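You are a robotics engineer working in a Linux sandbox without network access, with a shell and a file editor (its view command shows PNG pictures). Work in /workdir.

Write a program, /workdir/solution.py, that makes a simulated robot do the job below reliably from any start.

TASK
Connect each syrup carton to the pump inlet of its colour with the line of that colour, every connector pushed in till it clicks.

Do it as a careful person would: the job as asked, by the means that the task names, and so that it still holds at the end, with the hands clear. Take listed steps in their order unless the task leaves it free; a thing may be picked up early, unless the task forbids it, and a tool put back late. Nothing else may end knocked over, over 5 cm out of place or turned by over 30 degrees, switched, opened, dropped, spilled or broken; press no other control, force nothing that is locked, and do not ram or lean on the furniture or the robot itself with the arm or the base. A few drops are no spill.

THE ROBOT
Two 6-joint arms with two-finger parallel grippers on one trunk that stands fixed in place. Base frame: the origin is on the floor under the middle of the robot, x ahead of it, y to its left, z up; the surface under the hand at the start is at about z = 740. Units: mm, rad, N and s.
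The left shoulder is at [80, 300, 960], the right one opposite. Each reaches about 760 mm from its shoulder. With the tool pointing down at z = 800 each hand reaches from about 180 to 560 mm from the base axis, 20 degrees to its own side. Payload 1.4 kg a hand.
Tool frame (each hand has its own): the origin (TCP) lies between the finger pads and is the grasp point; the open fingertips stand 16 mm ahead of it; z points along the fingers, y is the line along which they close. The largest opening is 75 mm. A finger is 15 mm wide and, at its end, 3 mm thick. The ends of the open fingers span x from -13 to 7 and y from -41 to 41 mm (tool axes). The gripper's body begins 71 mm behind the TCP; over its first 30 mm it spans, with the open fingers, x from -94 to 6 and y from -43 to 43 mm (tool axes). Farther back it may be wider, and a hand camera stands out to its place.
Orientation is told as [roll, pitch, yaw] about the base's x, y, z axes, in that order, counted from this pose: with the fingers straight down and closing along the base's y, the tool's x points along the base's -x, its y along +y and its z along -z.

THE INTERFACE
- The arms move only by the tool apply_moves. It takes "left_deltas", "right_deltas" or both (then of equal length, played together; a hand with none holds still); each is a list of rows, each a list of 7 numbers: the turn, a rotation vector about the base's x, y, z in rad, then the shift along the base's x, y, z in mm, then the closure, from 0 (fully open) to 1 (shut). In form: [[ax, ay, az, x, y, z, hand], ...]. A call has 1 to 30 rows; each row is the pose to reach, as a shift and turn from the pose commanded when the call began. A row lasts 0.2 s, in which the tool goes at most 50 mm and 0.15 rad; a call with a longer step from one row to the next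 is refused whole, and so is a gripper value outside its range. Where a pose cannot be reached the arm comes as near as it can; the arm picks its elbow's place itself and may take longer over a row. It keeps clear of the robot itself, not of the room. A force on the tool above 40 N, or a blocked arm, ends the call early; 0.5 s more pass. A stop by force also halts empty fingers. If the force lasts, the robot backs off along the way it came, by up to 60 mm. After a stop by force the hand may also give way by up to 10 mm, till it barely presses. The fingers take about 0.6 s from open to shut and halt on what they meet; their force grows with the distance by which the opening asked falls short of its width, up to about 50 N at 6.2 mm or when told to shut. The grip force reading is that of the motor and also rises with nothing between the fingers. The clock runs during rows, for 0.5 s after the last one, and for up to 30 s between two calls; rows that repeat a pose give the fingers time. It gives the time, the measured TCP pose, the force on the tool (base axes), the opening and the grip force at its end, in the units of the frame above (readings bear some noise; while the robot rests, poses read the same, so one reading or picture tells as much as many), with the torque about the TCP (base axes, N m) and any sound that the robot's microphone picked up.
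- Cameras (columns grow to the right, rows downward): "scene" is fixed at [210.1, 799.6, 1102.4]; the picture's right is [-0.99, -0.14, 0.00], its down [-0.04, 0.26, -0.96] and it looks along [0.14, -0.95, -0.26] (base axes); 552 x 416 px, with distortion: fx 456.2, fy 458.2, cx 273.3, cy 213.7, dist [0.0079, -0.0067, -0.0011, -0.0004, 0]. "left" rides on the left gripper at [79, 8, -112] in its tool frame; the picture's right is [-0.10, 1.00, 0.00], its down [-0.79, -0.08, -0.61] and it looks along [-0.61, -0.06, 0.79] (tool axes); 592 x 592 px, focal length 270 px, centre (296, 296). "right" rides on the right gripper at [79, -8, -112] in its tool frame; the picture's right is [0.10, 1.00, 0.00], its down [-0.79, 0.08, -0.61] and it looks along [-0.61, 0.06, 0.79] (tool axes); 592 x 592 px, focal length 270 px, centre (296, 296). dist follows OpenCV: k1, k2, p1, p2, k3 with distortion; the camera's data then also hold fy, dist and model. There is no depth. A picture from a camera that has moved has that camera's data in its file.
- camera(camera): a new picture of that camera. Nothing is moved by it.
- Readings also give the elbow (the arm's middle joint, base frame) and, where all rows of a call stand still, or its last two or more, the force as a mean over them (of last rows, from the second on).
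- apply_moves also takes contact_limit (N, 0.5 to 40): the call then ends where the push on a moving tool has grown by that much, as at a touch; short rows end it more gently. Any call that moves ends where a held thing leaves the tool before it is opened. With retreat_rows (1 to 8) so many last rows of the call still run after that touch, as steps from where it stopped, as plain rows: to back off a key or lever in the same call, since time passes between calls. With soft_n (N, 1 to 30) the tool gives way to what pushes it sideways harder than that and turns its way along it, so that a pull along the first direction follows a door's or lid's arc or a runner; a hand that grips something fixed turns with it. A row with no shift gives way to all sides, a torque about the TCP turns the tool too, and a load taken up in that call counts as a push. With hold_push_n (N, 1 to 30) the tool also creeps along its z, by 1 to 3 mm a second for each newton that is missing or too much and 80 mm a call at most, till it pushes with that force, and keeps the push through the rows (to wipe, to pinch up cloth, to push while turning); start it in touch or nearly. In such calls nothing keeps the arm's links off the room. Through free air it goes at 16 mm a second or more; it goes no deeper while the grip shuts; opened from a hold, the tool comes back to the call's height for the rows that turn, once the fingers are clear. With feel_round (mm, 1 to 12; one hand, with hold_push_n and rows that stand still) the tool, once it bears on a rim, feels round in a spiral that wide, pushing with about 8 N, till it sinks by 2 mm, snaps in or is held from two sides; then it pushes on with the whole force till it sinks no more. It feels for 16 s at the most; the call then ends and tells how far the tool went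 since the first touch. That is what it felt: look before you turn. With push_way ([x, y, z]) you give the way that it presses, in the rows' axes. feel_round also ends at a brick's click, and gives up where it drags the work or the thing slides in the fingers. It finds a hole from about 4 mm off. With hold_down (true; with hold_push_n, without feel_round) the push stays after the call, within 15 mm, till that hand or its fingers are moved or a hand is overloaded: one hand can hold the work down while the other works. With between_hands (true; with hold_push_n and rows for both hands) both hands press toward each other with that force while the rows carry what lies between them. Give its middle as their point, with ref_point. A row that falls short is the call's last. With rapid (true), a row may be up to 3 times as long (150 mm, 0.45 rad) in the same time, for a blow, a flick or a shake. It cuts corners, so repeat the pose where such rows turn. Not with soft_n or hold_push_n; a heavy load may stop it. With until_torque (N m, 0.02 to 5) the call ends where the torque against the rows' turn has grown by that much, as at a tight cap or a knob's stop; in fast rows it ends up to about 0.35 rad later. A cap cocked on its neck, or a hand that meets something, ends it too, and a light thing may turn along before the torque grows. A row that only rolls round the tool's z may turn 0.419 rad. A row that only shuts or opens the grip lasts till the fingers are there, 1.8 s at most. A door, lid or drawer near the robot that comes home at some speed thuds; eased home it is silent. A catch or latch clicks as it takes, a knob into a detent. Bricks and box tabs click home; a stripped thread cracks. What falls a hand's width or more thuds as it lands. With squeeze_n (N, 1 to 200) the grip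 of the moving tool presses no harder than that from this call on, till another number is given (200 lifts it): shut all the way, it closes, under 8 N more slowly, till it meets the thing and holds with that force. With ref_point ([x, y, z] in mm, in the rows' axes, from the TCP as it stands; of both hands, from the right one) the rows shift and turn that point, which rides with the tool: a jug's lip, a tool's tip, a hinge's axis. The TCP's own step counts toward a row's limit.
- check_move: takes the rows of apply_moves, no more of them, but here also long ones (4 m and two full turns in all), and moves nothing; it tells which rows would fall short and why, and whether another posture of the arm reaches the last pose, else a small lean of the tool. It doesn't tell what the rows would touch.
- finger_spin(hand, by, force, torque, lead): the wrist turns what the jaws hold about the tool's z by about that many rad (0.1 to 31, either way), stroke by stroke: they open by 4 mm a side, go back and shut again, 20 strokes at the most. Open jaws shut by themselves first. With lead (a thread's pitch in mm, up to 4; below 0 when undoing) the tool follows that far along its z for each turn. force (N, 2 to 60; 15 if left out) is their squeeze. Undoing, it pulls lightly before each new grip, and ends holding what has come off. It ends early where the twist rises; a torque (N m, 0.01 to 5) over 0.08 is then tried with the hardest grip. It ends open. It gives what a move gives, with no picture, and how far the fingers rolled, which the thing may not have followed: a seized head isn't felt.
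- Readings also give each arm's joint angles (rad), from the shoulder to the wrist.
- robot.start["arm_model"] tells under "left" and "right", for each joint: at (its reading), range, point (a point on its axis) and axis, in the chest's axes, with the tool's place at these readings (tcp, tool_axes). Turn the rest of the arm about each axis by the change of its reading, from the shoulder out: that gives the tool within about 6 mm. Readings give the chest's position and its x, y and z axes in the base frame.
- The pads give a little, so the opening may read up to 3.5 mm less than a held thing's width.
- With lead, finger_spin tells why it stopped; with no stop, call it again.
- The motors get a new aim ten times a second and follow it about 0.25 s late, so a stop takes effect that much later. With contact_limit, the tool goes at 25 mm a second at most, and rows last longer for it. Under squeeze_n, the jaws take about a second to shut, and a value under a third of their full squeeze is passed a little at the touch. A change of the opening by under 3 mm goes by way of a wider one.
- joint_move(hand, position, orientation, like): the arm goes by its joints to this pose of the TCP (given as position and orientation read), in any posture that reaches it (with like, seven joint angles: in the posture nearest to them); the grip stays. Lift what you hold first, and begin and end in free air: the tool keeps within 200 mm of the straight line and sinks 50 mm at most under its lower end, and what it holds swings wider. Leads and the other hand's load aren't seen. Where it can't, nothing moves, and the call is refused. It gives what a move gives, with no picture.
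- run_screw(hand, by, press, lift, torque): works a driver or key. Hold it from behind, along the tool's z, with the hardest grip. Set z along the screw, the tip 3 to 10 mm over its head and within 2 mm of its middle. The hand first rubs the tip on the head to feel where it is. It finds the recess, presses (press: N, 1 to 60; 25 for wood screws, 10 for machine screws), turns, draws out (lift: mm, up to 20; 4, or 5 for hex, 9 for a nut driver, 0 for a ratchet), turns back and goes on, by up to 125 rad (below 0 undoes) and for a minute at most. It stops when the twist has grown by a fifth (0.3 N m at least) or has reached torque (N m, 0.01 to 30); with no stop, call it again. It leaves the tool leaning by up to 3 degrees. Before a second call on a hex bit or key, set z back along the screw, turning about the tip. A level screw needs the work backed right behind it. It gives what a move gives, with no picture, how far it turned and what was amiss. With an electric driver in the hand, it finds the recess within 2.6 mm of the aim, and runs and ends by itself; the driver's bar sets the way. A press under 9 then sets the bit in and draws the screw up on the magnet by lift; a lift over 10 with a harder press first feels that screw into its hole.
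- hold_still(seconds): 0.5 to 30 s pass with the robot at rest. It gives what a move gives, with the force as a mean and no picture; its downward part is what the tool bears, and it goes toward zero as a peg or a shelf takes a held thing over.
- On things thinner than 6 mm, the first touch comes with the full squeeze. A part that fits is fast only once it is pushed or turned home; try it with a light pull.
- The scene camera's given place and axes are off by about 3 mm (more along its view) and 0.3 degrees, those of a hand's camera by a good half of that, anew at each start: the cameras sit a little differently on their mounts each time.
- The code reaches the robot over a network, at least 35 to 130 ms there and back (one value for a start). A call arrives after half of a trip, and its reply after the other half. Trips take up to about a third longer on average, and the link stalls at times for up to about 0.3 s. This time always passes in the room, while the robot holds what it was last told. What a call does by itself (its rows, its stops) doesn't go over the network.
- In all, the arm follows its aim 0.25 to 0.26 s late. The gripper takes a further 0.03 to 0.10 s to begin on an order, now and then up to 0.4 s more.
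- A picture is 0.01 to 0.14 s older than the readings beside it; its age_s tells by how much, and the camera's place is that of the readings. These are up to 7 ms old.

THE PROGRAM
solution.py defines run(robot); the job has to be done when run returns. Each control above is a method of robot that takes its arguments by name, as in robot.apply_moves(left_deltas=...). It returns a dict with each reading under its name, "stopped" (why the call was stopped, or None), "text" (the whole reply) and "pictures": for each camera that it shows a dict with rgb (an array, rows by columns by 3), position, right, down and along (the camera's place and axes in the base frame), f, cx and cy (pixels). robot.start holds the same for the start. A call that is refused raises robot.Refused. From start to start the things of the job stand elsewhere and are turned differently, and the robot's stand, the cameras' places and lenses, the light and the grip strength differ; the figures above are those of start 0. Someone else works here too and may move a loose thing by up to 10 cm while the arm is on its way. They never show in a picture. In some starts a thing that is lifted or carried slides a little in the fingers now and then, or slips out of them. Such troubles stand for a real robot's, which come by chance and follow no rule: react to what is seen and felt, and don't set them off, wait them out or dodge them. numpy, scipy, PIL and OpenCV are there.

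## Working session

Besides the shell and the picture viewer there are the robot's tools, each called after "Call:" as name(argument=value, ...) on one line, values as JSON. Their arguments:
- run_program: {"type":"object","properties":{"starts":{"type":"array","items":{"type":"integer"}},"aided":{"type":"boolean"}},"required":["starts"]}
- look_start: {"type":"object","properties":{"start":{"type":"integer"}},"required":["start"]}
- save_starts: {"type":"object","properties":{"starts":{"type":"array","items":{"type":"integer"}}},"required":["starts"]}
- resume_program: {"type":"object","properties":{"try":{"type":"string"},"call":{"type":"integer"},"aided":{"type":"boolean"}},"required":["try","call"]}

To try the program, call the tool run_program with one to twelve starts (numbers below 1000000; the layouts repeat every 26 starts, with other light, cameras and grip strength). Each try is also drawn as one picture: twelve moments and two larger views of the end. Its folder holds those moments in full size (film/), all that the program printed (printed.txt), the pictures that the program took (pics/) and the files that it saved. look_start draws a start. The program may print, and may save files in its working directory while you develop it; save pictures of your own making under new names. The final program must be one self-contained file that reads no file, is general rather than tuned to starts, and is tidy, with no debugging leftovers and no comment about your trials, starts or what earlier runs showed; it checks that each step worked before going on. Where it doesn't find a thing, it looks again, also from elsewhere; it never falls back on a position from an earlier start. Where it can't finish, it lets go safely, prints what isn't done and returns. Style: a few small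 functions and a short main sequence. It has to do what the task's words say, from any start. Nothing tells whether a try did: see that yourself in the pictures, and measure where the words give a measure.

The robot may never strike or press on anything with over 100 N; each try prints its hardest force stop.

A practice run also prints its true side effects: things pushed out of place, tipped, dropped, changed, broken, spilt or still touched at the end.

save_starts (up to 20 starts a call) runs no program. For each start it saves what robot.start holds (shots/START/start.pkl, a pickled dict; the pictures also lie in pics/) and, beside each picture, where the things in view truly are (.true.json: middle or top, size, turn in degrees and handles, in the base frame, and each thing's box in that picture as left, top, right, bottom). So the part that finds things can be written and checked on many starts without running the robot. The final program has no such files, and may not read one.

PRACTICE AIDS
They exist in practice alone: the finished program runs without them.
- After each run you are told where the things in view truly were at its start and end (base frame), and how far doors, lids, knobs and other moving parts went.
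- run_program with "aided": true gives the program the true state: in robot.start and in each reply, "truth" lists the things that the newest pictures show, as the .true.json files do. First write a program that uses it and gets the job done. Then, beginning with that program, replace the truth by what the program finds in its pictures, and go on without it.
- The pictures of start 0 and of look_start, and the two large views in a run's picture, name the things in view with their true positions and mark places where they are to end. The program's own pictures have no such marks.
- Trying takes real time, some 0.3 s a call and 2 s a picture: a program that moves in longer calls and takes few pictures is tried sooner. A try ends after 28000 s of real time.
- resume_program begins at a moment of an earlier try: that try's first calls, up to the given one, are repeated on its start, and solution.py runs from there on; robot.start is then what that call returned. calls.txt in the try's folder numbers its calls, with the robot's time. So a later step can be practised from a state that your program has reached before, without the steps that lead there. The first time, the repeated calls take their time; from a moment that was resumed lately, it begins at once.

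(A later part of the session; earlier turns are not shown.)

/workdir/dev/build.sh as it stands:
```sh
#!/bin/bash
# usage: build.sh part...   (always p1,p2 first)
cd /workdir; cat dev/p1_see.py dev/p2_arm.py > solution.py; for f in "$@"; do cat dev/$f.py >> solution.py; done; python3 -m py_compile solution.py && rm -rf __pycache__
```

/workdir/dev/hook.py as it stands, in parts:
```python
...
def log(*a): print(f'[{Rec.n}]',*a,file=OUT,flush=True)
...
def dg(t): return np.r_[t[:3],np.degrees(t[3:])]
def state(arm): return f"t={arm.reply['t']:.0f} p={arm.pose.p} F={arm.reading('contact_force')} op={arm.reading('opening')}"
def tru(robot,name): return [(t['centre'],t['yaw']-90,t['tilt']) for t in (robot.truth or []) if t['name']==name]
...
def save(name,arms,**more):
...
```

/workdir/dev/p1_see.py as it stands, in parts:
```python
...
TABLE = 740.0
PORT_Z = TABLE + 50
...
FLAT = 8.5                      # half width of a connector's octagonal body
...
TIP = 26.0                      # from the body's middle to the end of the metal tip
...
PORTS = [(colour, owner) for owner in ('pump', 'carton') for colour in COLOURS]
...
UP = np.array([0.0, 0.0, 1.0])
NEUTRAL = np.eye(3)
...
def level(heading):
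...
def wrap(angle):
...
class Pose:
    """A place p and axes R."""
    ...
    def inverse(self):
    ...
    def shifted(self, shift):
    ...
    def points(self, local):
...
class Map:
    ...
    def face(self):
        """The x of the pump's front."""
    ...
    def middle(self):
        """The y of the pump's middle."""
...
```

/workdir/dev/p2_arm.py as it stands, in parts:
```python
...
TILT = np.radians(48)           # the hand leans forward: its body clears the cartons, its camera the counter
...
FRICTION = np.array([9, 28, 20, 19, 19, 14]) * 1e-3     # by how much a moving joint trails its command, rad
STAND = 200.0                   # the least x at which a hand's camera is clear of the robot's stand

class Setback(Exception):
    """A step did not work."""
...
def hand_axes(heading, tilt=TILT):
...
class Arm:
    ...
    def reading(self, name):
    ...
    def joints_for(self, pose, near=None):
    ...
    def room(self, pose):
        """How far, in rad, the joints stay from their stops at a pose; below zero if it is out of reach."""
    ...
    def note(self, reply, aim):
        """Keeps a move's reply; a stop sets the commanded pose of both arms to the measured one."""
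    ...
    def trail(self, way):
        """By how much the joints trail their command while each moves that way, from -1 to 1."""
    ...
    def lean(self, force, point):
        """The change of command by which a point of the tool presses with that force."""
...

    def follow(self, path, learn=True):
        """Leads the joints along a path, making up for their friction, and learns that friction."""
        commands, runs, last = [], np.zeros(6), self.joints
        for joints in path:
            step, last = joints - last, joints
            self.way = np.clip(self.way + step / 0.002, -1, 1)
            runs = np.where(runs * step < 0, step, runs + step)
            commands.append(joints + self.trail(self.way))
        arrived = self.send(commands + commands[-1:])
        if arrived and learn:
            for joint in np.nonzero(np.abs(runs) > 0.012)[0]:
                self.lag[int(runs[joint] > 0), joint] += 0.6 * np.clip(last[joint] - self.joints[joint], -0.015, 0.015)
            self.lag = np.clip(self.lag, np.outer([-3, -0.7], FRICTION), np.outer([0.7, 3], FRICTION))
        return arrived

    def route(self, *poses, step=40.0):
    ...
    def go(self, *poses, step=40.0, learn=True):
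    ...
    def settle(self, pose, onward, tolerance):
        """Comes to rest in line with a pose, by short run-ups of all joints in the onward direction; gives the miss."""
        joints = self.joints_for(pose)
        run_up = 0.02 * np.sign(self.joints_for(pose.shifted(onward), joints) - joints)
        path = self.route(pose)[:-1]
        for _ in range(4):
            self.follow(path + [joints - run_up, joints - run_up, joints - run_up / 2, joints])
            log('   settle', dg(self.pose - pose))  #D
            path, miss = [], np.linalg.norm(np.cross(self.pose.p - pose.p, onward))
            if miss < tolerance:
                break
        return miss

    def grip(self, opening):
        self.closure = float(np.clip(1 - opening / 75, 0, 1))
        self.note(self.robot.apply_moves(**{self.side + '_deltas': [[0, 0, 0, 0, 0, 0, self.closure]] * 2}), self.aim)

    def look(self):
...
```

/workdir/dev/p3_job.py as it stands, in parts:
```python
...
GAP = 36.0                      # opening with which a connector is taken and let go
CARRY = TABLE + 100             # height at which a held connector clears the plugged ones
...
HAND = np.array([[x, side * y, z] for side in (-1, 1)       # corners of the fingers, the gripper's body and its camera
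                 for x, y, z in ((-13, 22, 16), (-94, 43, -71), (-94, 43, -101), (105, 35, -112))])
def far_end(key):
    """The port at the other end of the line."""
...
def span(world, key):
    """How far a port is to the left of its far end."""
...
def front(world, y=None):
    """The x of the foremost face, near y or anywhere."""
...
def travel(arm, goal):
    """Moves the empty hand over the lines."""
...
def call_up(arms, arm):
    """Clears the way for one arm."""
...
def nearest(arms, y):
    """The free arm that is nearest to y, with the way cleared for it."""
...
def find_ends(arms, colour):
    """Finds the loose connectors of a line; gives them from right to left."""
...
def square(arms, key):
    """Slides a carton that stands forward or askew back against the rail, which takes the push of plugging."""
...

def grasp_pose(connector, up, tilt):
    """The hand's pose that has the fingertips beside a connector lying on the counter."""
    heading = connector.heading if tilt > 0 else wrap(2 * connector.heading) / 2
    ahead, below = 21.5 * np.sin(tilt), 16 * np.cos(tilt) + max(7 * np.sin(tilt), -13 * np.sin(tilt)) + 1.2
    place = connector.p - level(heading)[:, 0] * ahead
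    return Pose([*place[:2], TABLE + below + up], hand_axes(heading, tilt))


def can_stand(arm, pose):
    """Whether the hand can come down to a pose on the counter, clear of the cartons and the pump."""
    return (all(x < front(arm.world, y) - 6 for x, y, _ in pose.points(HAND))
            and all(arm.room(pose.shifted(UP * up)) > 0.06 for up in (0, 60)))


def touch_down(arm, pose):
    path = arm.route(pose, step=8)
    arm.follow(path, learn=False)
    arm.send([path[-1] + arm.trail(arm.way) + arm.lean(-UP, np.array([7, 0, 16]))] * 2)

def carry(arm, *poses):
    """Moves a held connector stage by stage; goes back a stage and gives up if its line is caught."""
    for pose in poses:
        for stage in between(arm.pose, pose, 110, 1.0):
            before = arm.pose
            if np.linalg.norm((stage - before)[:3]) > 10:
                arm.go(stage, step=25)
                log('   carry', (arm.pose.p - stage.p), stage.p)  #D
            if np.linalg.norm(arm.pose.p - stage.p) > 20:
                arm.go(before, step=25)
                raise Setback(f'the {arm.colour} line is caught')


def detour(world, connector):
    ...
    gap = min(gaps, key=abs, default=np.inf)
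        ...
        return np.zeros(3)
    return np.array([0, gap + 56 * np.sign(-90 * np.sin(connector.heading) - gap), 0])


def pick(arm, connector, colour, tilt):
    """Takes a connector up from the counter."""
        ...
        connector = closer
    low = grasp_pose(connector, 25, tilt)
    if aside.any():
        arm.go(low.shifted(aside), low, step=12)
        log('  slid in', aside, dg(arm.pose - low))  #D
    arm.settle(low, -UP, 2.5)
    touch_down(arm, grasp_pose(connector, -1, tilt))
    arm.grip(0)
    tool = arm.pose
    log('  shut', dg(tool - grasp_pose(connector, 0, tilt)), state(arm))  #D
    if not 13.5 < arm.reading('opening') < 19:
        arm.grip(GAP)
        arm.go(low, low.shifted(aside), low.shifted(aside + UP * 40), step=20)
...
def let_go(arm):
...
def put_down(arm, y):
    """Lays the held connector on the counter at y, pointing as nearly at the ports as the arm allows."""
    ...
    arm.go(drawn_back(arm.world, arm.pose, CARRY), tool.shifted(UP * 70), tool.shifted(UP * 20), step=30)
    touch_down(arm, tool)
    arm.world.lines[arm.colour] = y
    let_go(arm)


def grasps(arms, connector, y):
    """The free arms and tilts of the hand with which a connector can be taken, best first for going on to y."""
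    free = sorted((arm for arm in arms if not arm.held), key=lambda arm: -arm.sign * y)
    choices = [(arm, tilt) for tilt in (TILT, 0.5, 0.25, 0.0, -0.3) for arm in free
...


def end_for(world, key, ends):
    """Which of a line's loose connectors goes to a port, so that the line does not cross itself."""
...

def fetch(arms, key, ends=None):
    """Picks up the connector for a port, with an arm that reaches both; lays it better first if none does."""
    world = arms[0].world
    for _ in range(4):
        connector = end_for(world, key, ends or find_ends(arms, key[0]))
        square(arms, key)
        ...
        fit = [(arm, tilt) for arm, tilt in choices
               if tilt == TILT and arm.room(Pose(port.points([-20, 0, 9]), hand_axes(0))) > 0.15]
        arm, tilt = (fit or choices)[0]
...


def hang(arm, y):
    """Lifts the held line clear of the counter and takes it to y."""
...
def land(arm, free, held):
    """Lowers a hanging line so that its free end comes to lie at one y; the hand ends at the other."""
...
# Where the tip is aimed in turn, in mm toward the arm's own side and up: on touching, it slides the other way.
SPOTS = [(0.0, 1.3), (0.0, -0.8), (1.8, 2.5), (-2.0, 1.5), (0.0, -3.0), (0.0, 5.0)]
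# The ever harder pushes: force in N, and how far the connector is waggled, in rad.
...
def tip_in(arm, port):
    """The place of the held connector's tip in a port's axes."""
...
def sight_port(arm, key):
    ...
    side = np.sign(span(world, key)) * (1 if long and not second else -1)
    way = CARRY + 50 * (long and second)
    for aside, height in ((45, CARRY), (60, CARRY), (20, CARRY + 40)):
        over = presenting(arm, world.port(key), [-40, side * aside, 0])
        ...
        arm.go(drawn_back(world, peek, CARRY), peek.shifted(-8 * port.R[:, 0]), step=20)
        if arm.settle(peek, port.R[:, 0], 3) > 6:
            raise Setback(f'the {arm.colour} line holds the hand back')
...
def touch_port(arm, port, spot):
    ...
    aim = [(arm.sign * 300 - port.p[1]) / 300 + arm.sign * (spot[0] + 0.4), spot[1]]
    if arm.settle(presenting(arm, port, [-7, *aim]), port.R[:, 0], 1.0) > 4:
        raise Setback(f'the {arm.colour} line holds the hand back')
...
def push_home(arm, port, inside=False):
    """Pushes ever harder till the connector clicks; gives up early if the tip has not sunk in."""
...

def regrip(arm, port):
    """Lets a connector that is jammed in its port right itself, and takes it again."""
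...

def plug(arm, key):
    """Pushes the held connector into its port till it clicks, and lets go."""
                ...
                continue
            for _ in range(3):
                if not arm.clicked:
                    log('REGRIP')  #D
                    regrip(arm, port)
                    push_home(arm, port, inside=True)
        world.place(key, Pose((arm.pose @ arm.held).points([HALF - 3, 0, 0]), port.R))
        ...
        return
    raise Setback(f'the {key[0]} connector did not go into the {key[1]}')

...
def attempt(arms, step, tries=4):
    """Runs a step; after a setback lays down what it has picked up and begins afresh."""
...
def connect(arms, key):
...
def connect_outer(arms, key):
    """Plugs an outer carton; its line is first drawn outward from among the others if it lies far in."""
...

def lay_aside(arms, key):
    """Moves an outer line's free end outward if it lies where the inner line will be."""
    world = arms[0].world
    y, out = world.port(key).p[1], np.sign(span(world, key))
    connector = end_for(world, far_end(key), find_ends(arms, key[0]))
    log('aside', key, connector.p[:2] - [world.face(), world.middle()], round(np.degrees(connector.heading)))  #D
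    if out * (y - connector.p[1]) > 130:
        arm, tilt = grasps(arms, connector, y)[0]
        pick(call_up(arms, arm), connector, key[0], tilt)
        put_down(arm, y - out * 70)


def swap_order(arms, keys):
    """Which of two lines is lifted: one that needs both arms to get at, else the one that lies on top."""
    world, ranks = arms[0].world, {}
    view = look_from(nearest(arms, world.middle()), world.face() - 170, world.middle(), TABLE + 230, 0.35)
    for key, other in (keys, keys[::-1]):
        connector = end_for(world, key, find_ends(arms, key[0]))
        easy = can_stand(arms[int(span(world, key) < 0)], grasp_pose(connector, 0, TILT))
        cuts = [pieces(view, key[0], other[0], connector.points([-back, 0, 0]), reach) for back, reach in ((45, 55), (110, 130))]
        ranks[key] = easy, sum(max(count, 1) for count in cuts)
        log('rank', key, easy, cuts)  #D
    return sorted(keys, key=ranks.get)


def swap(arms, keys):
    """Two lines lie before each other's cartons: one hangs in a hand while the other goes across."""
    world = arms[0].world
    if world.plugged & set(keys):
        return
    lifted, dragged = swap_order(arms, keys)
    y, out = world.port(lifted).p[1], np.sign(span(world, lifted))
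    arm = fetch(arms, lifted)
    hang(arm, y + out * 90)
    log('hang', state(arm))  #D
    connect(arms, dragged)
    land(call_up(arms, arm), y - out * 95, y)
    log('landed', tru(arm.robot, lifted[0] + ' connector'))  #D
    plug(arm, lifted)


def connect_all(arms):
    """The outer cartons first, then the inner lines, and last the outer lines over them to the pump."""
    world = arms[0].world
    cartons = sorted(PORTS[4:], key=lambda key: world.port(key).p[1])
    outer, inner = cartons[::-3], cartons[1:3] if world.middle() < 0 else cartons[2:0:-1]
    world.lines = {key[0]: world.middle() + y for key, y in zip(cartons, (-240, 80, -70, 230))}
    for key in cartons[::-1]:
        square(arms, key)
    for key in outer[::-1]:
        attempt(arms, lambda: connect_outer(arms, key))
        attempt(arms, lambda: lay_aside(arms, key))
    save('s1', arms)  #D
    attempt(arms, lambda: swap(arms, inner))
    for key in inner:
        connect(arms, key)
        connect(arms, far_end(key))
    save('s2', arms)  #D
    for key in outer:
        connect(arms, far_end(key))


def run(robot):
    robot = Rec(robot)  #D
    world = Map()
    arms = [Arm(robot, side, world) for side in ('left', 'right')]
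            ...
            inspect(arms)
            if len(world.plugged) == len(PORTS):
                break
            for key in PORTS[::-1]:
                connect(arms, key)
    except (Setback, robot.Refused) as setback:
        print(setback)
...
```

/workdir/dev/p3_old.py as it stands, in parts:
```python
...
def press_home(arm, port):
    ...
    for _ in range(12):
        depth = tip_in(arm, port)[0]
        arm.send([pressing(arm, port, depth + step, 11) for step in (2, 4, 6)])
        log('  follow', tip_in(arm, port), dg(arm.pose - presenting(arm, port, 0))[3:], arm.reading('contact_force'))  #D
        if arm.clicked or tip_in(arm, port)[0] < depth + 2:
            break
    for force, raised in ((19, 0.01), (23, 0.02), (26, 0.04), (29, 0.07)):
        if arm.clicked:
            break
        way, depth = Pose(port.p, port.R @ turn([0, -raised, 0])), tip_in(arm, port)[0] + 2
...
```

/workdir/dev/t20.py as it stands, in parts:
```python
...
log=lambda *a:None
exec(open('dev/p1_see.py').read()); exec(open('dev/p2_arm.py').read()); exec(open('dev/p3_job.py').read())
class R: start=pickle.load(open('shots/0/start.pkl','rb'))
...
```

```bash
cd /workdir; cp dev/p2_arm.py dev/p2_022.py; cp dev/p3_job.py dev/p3_022.py; python3 - <<'E'
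def sub(s,a,b):
    assert s.count(a)==1,(s.count(a),a); return s.replace(a,b)
def block(s,a,b,new): return s[:s.index(a)]+new+s[s.index(b):]
s=open('dev/p2_arm.py').read()
s=sub(s,"def follow(self, path, learn=True):","def follow(self, path, learn=True, bias=0.0):")
s=sub(s,"commands.append(joints + self.trail(self.way))","commands.append(joints + self.trail(self.way) + bias)")
s=sub(s,"np.outer([-3, -0.7], FRICTION), np.outer([0.7, 3], FRICTION)","np.outer([-4.5, -1.5], FRICTION), np.outer([1.5, 4.5], FRICTION)")
s=sub(s,"""        for _ in range(4):
            self.follow(path + [joints - run_up""","""        for allowed in np.linspace(1, 2, 7) * tolerance:
            self.follow(path + [joints - run_up""")
s=sub(s,"if miss < tolerance:","if miss < allowed:")
s=sub(s,"""        self.note(self.robot.apply_moves(**{self.side + '_deltas': [[0, 0, 0, 0, 0, 0, self.closure]] * 2}), self.aim)
""","""        for _ in range(3):
            self.note(self.robot.apply_moves(**{self.side + '_deltas': [[0, 0, 0, 0, 0, 0, self.closure]] * 2}), self.aim)
            if not self.reply['stopped']:
                break
""")
s=sub(s,"    def grip(self, opening):",'''    def bear_down(self, *poses):
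        """Goes down through the poses, leaning as hard as it takes on a hose that is in the way."""
        bias = self.lean(-UP, FINGERTIP)
        for pose in poses:
            for _ in range(4):
                self.follow(self.route(pose, step=8), False, bias)
                log('   bear', dg(self.pose - pose), self.reading('contact_force'))  #D
                if np.linalg.norm(self.pose.p - pose.p) < 3.2:
                    break
                bias = bias + np.clip(0.8 * (self.joints_for(pose) - self.joints), -0.04, 0.04)

    def grip(self, opening):''')
s=sub(s,"STAND = 200.0 ","FINGERTIP = np.array([7.0, 0.0, 16.0])\nSTAND = 200.0 ")
open('dev/p2_arm.py','w').write(s)

s=open('dev/p3_job.py').read()
s=block(s,"def grasp_pose(","def carry(",'''def grasp_pose(connector, up, tilt):
    """The hand's pose that has the fingertips beside a connector on the counter; closing turns it a little straighter."""
    heading = connector.heading if tilt > 0 else wrap(2 * connector.heading) / 2
    ahead, below = 21.5 * np.sin(tilt), 16 * np.cos(tilt) + max(7 * np.sin(tilt), -13 * np.sin(tilt)) + 1.2
    heading -= np.sign(heading) * np.clip(abs(heading) - 0.25, 0, 0.2)
    place = connector.p - level(heading)[:, 0] * ahead
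    return Pose([*place[:2], TABLE + below + up], hand_axes(heading, tilt))


def can_stand(arm, pose):
    """Whether the hand can come down to a pose, clear of the cartons, the pump and what stands beside the counter."""
    world = arm.world
    return (all(x < front(world, y) - 6 and (z > TABLE + 45 or abs(y - world.middle()) < 385) for x, y, z in pose.points(HAND))
            and all(arm.room(pose.shifted(UP * up)) > 0.06 for up in (0, 60)))


''')
s=sub(s,"gap + 56 * np.sign(-90 * np.sin(connector.heading) - gap), 0])","gap + 56 * np.sign(-90 * np.sin(connector.heading) * (abs(gap) < 22) - gap), 0])")
s=sub(s,'''    low = grasp_pose(connector, 25, tilt)
    if aside.any():
        arm.go(low.shifted(aside), low, step=12)
        log('  slid in', aside, dg(arm.pose - low))  #D
    arm.settle(low, -UP, 2.5)
    touch_down(arm, grasp_pose(connector, -1, tilt))
    arm.grip(0)
    tool = arm.pose
    log('  shut', dg(tool - grasp_pose(connector, 0, tilt)), state(arm))  #D
    if not 13.5 < arm.reading('opening') < 19:
''','''    low, down = (grasp_pose(connector, up, tilt) for up in (25, -1))
    if aside.any():
        log('  slid in', aside)  #D
        arm.go(low.shifted(aside), step=12)
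        arm.bear_down(low, down)
    else:
        arm.settle(low, -UP, 2.2)
        arm.bear_down(down)
    arm.grip(0)
    tool = arm.pose
    log('  shut', dg(tool - grasp_pose(connector, 0, tilt)), state(arm))  #D
    if not 13.5 < arm.reading('opening') < 19 or tool.p[2] > down.p[2] + 7:
''')
s=sub(s,"""    touch_down(arm, tool)
    arm.world.lines""","""    arm.follow(arm.route(tool, step=8), False, arm.lean(-UP, FINGERTIP))
    arm.world.lines""")
s=sub(s,'''best first for going on to y."""
    free = sorted((arm for arm in arms if not arm.held), key=lambda arm: -arm.sign * y)''','''best first for going on to y."""
    free = sorted((arm for arm in arms if not arm.held), key=lambda arm: -arm.sign * (y + connector.p[1]))''')
s=sub(s,'''def fetch(arms, key, ends=None):
    """Picks up the connector for a port, with an arm that reaches both; lays it better first if none does."""''','''def fetch(arms, key, ends=None, by=None):
    """Picks up the connector for a port, by an arm that reaches both; lays it better first if none does."""''')
s=sub(s,"if tilt == TILT and arm.room(","if tilt == TILT and by in (None, arm) and arm.room(")
s=sub(s,"SPOTS = [(0.0, 1.3), (0.0, -0.8), (1.8, 2.5), (-2.0, 1.5), (0.0, -3.0), (0.0, 5.0)]","SPOTS = [(0.0, 0.7), (0.0, -1.0), (1.5, 2.2), (-2.0, 1.0), (0.0, -3.0), (0.0, 5.0)]")
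s=sub(s,"    way = CARRY + 50 * (long and second)\n","    way = CARRY + 50 * (long and second and abs(arm.entry - world.port(key).p[1]) > 150)\n")
s=sub(s,"port.R[:, 0], 1.0) > 4:","port.R[:, 0], 1.0) > 7:")
s=sub(s,"if arm.settle(peek, port.R[:, 0], 3) > 6:","if arm.settle(peek, port.R[:, 0], 3) > 8:")
s=block(s,"def regrip(","def plug(",'''def reseat(arm, port, depth):
    """Takes a fresh hold of a connector that sticks so deep in its port, and pushes it home."""
    arm.held, arm.clicked = None, False
    arm.grip(GAP - 6)
    connector = port @ Pose([depth - 1 - TIP, 0, 0], NEUTRAL)
    pose = grasp_pose(connector, PORT_Z - TABLE - FLAT - 1, TILT)
    arm.settle(pose, port.R[:, 0], 1.5)
    arm.grip(0)
    log('RESEAT', depth, dg(arm.pose - pose), state(arm))  #D
    if arm.reading('opening') > 13.5:
        arm.held = arm.pose.inverse() @ connector
        push_home(arm, port, inside=True)


def leave(arm, key):
    """Lets go of a connector in its port and notes whether it has clicked."""
    world = arm.world
    world.plugged.add(key)
    world.jammed = world.jammed - {key} if arm.clicked else world.jammed | {key}
    let_go(arm)
    log('PLUGGED', key, arm.clicked, arm.reply['t'], tru(arm.robot, key[0] + ' connector'))  #D


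''')
s=sub(s,s[s.index("            for _ in range(3):\n                if not arm.clicked:"):s.index("    raise Setback(f'the {key[0]} connector did not go into")],'''        depth = tip_in(arm, port)[0]
        world.place(key, port.shifted(port.R[:, 0] * (depth - (13 if arm.clicked else 7))))
        world.lines[key[0]] = port.p[1] - 90 * np.sign(span(world, key))
        for _ in range(2):
            if not arm.clicked:
                reseat(arm, port, depth)
        return leave(arm, key)
''')
s=block(s,"def lay_aside(","def swap_order(",'''def lay_aside(arms, key):
    """Lays an outer line's free end close by its carton, where the inner line will not cover it."""
    world = arms[0].world
    y, out = world.port(key).p[1], np.sign(span(world, key))
    connector = end_for(world, far_end(key), find_ends(arms, key[0]))
    log('aside', key, connector.p[:2] - [world.face(), world.middle()], round(np.degrees(connector.heading)))  #D
    if out * (y - connector.p[1]) > 108 or connector.p[0] < world.face() - 95:
        arm, tilt = grasps(arms, connector, y)[0]
        pick(call_up(arms, arm), connector, key[0], tilt)
        put_down(arm, y - out * 72)


def connect_inner(arms, key):
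    """Plugs in both ends of the line of a carton next to the pump."""
    world = arms[0].world
    outer = max(PORTS[4:], key=lambda other: world.port(other).p[1] * span(world, key))
    if outer in world.plugged and not world.plugged & {key, far_end(outer)}:
        attempt(arms, lambda: lay_aside(arms, outer))
    connect(arms, key)
    connect(arms, far_end(key))


''')
s=block(s,"def swap(","def run(",'''def swap(arms, keys):
    """Two lines lie before each other's cartons: one hangs in a hand while the other is plugged in."""
    world = arms[0].world
    if world.plugged & set(keys):
        return
    lifted, dragged = swap_order(arms, keys)
    out = np.sign(span(world, lifted))
    arm = fetch(arms, lifted, by=arms[int(out < 0)])
    hang(arm, world.middle() + out * 275)
    log('hang', state(arm))  #D
    connect_inner(arms, dragged)
    land(call_up(arms, arm), world.middle(), world.middle() + out * 90)
    log('landed', tru(arm.robot, lifted[0] + ' connector'))  #D
    put_down(arm, world.middle() + out * 90)


def connect_all(arms):
    """The outer cartons first, then the inner lines, and last the outer lines over them to the pump."""
    world = arms[0].world
    cartons = sorted(PORTS[4:], key=lambda key: world.port(key).p[1])
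    outer, inner = cartons[::-3], cartons[1:3] if world.middle() < 0 else cartons[2:0:-1]
    world.lines = {key[0]: world.middle() + y for key, y in zip(cartons, (-240, 80, -70, 230))}
    for key in cartons[::-1]:
        square(arms, key)
    for key in outer[::-1]:
        attempt(arms, lambda: connect_outer(arms, key))
    save('s1', arms)  #D
    attempt(arms, lambda: swap(arms, inner))
    for key in inner:
        connect_inner(arms, key)
    save('s2', arms)  #D
    for key in outer:
        connect(arms, far_end(key))


def mend(arms, key):
    """Goes back to a connector that sticks in its port without having clicked."""
    port = arms[0].world.port(key)
    arm = nearest(arms, port.p[1])
    arm.closure, arm.colour = 1 - GAP / 75, key[0]
    travel(arm, grasp_pose(port @ Pose([-35, 0, 0], NEUTRAL), 80, TILT))
    reseat(arm, port, 7)
    leave(arm, key)


''')
s=sub(s,'''            if len(world.plugged) == len(PORTS):
                break
            for key in PORTS[::-1]:
                connect(arms, key)
''','''            if len(world.plugged - world.jammed) == len(PORTS):
                break
            for key in PORTS[::-1]:
                if key in world.plugged & world.jammed:
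                    attempt(arms, lambda: mend(arms, key))
                connect(arms, key)
''')
open('dev/p3_job.py','w').write(s)
E
sed -n '/^def plug/,/^# ----/p' dev/p3_job.py; grep -n "touch_down\|regrip" dev/p3_job.py; dev/build.sh hook p3_job tail
```

```text
def plug(arm, key):
    """Pushes the held connector into its port till it clicks, and lets go."""
    world = arm.world
    for spot in SPOTS:
        port = sight_port(arm, key)
        touch_port(arm, port, spot)
        if not push_home(arm, port):
            log('MISS', key, tru(arm.robot, key[0] + ' connector'))  #D
            if withdraw(arm, port):
                continue
        depth = tip_in(arm, port)[0]
        world.place(key, port.shifted(port.R[:, 0] * (depth - (13 if arm.clicked else 7))))
        world.lines[key[0]] = port.p[1] - 90 * np.sign(span(world, key))
        for _ in range(2):
            if not arm.clicked:
                reseat(arm, port, depth)
        return leave(arm, key)
    raise Setback(f'the {key[0]} connector did not go into the {key[1]}')


# ---------------------------------------------------------------- the job
```

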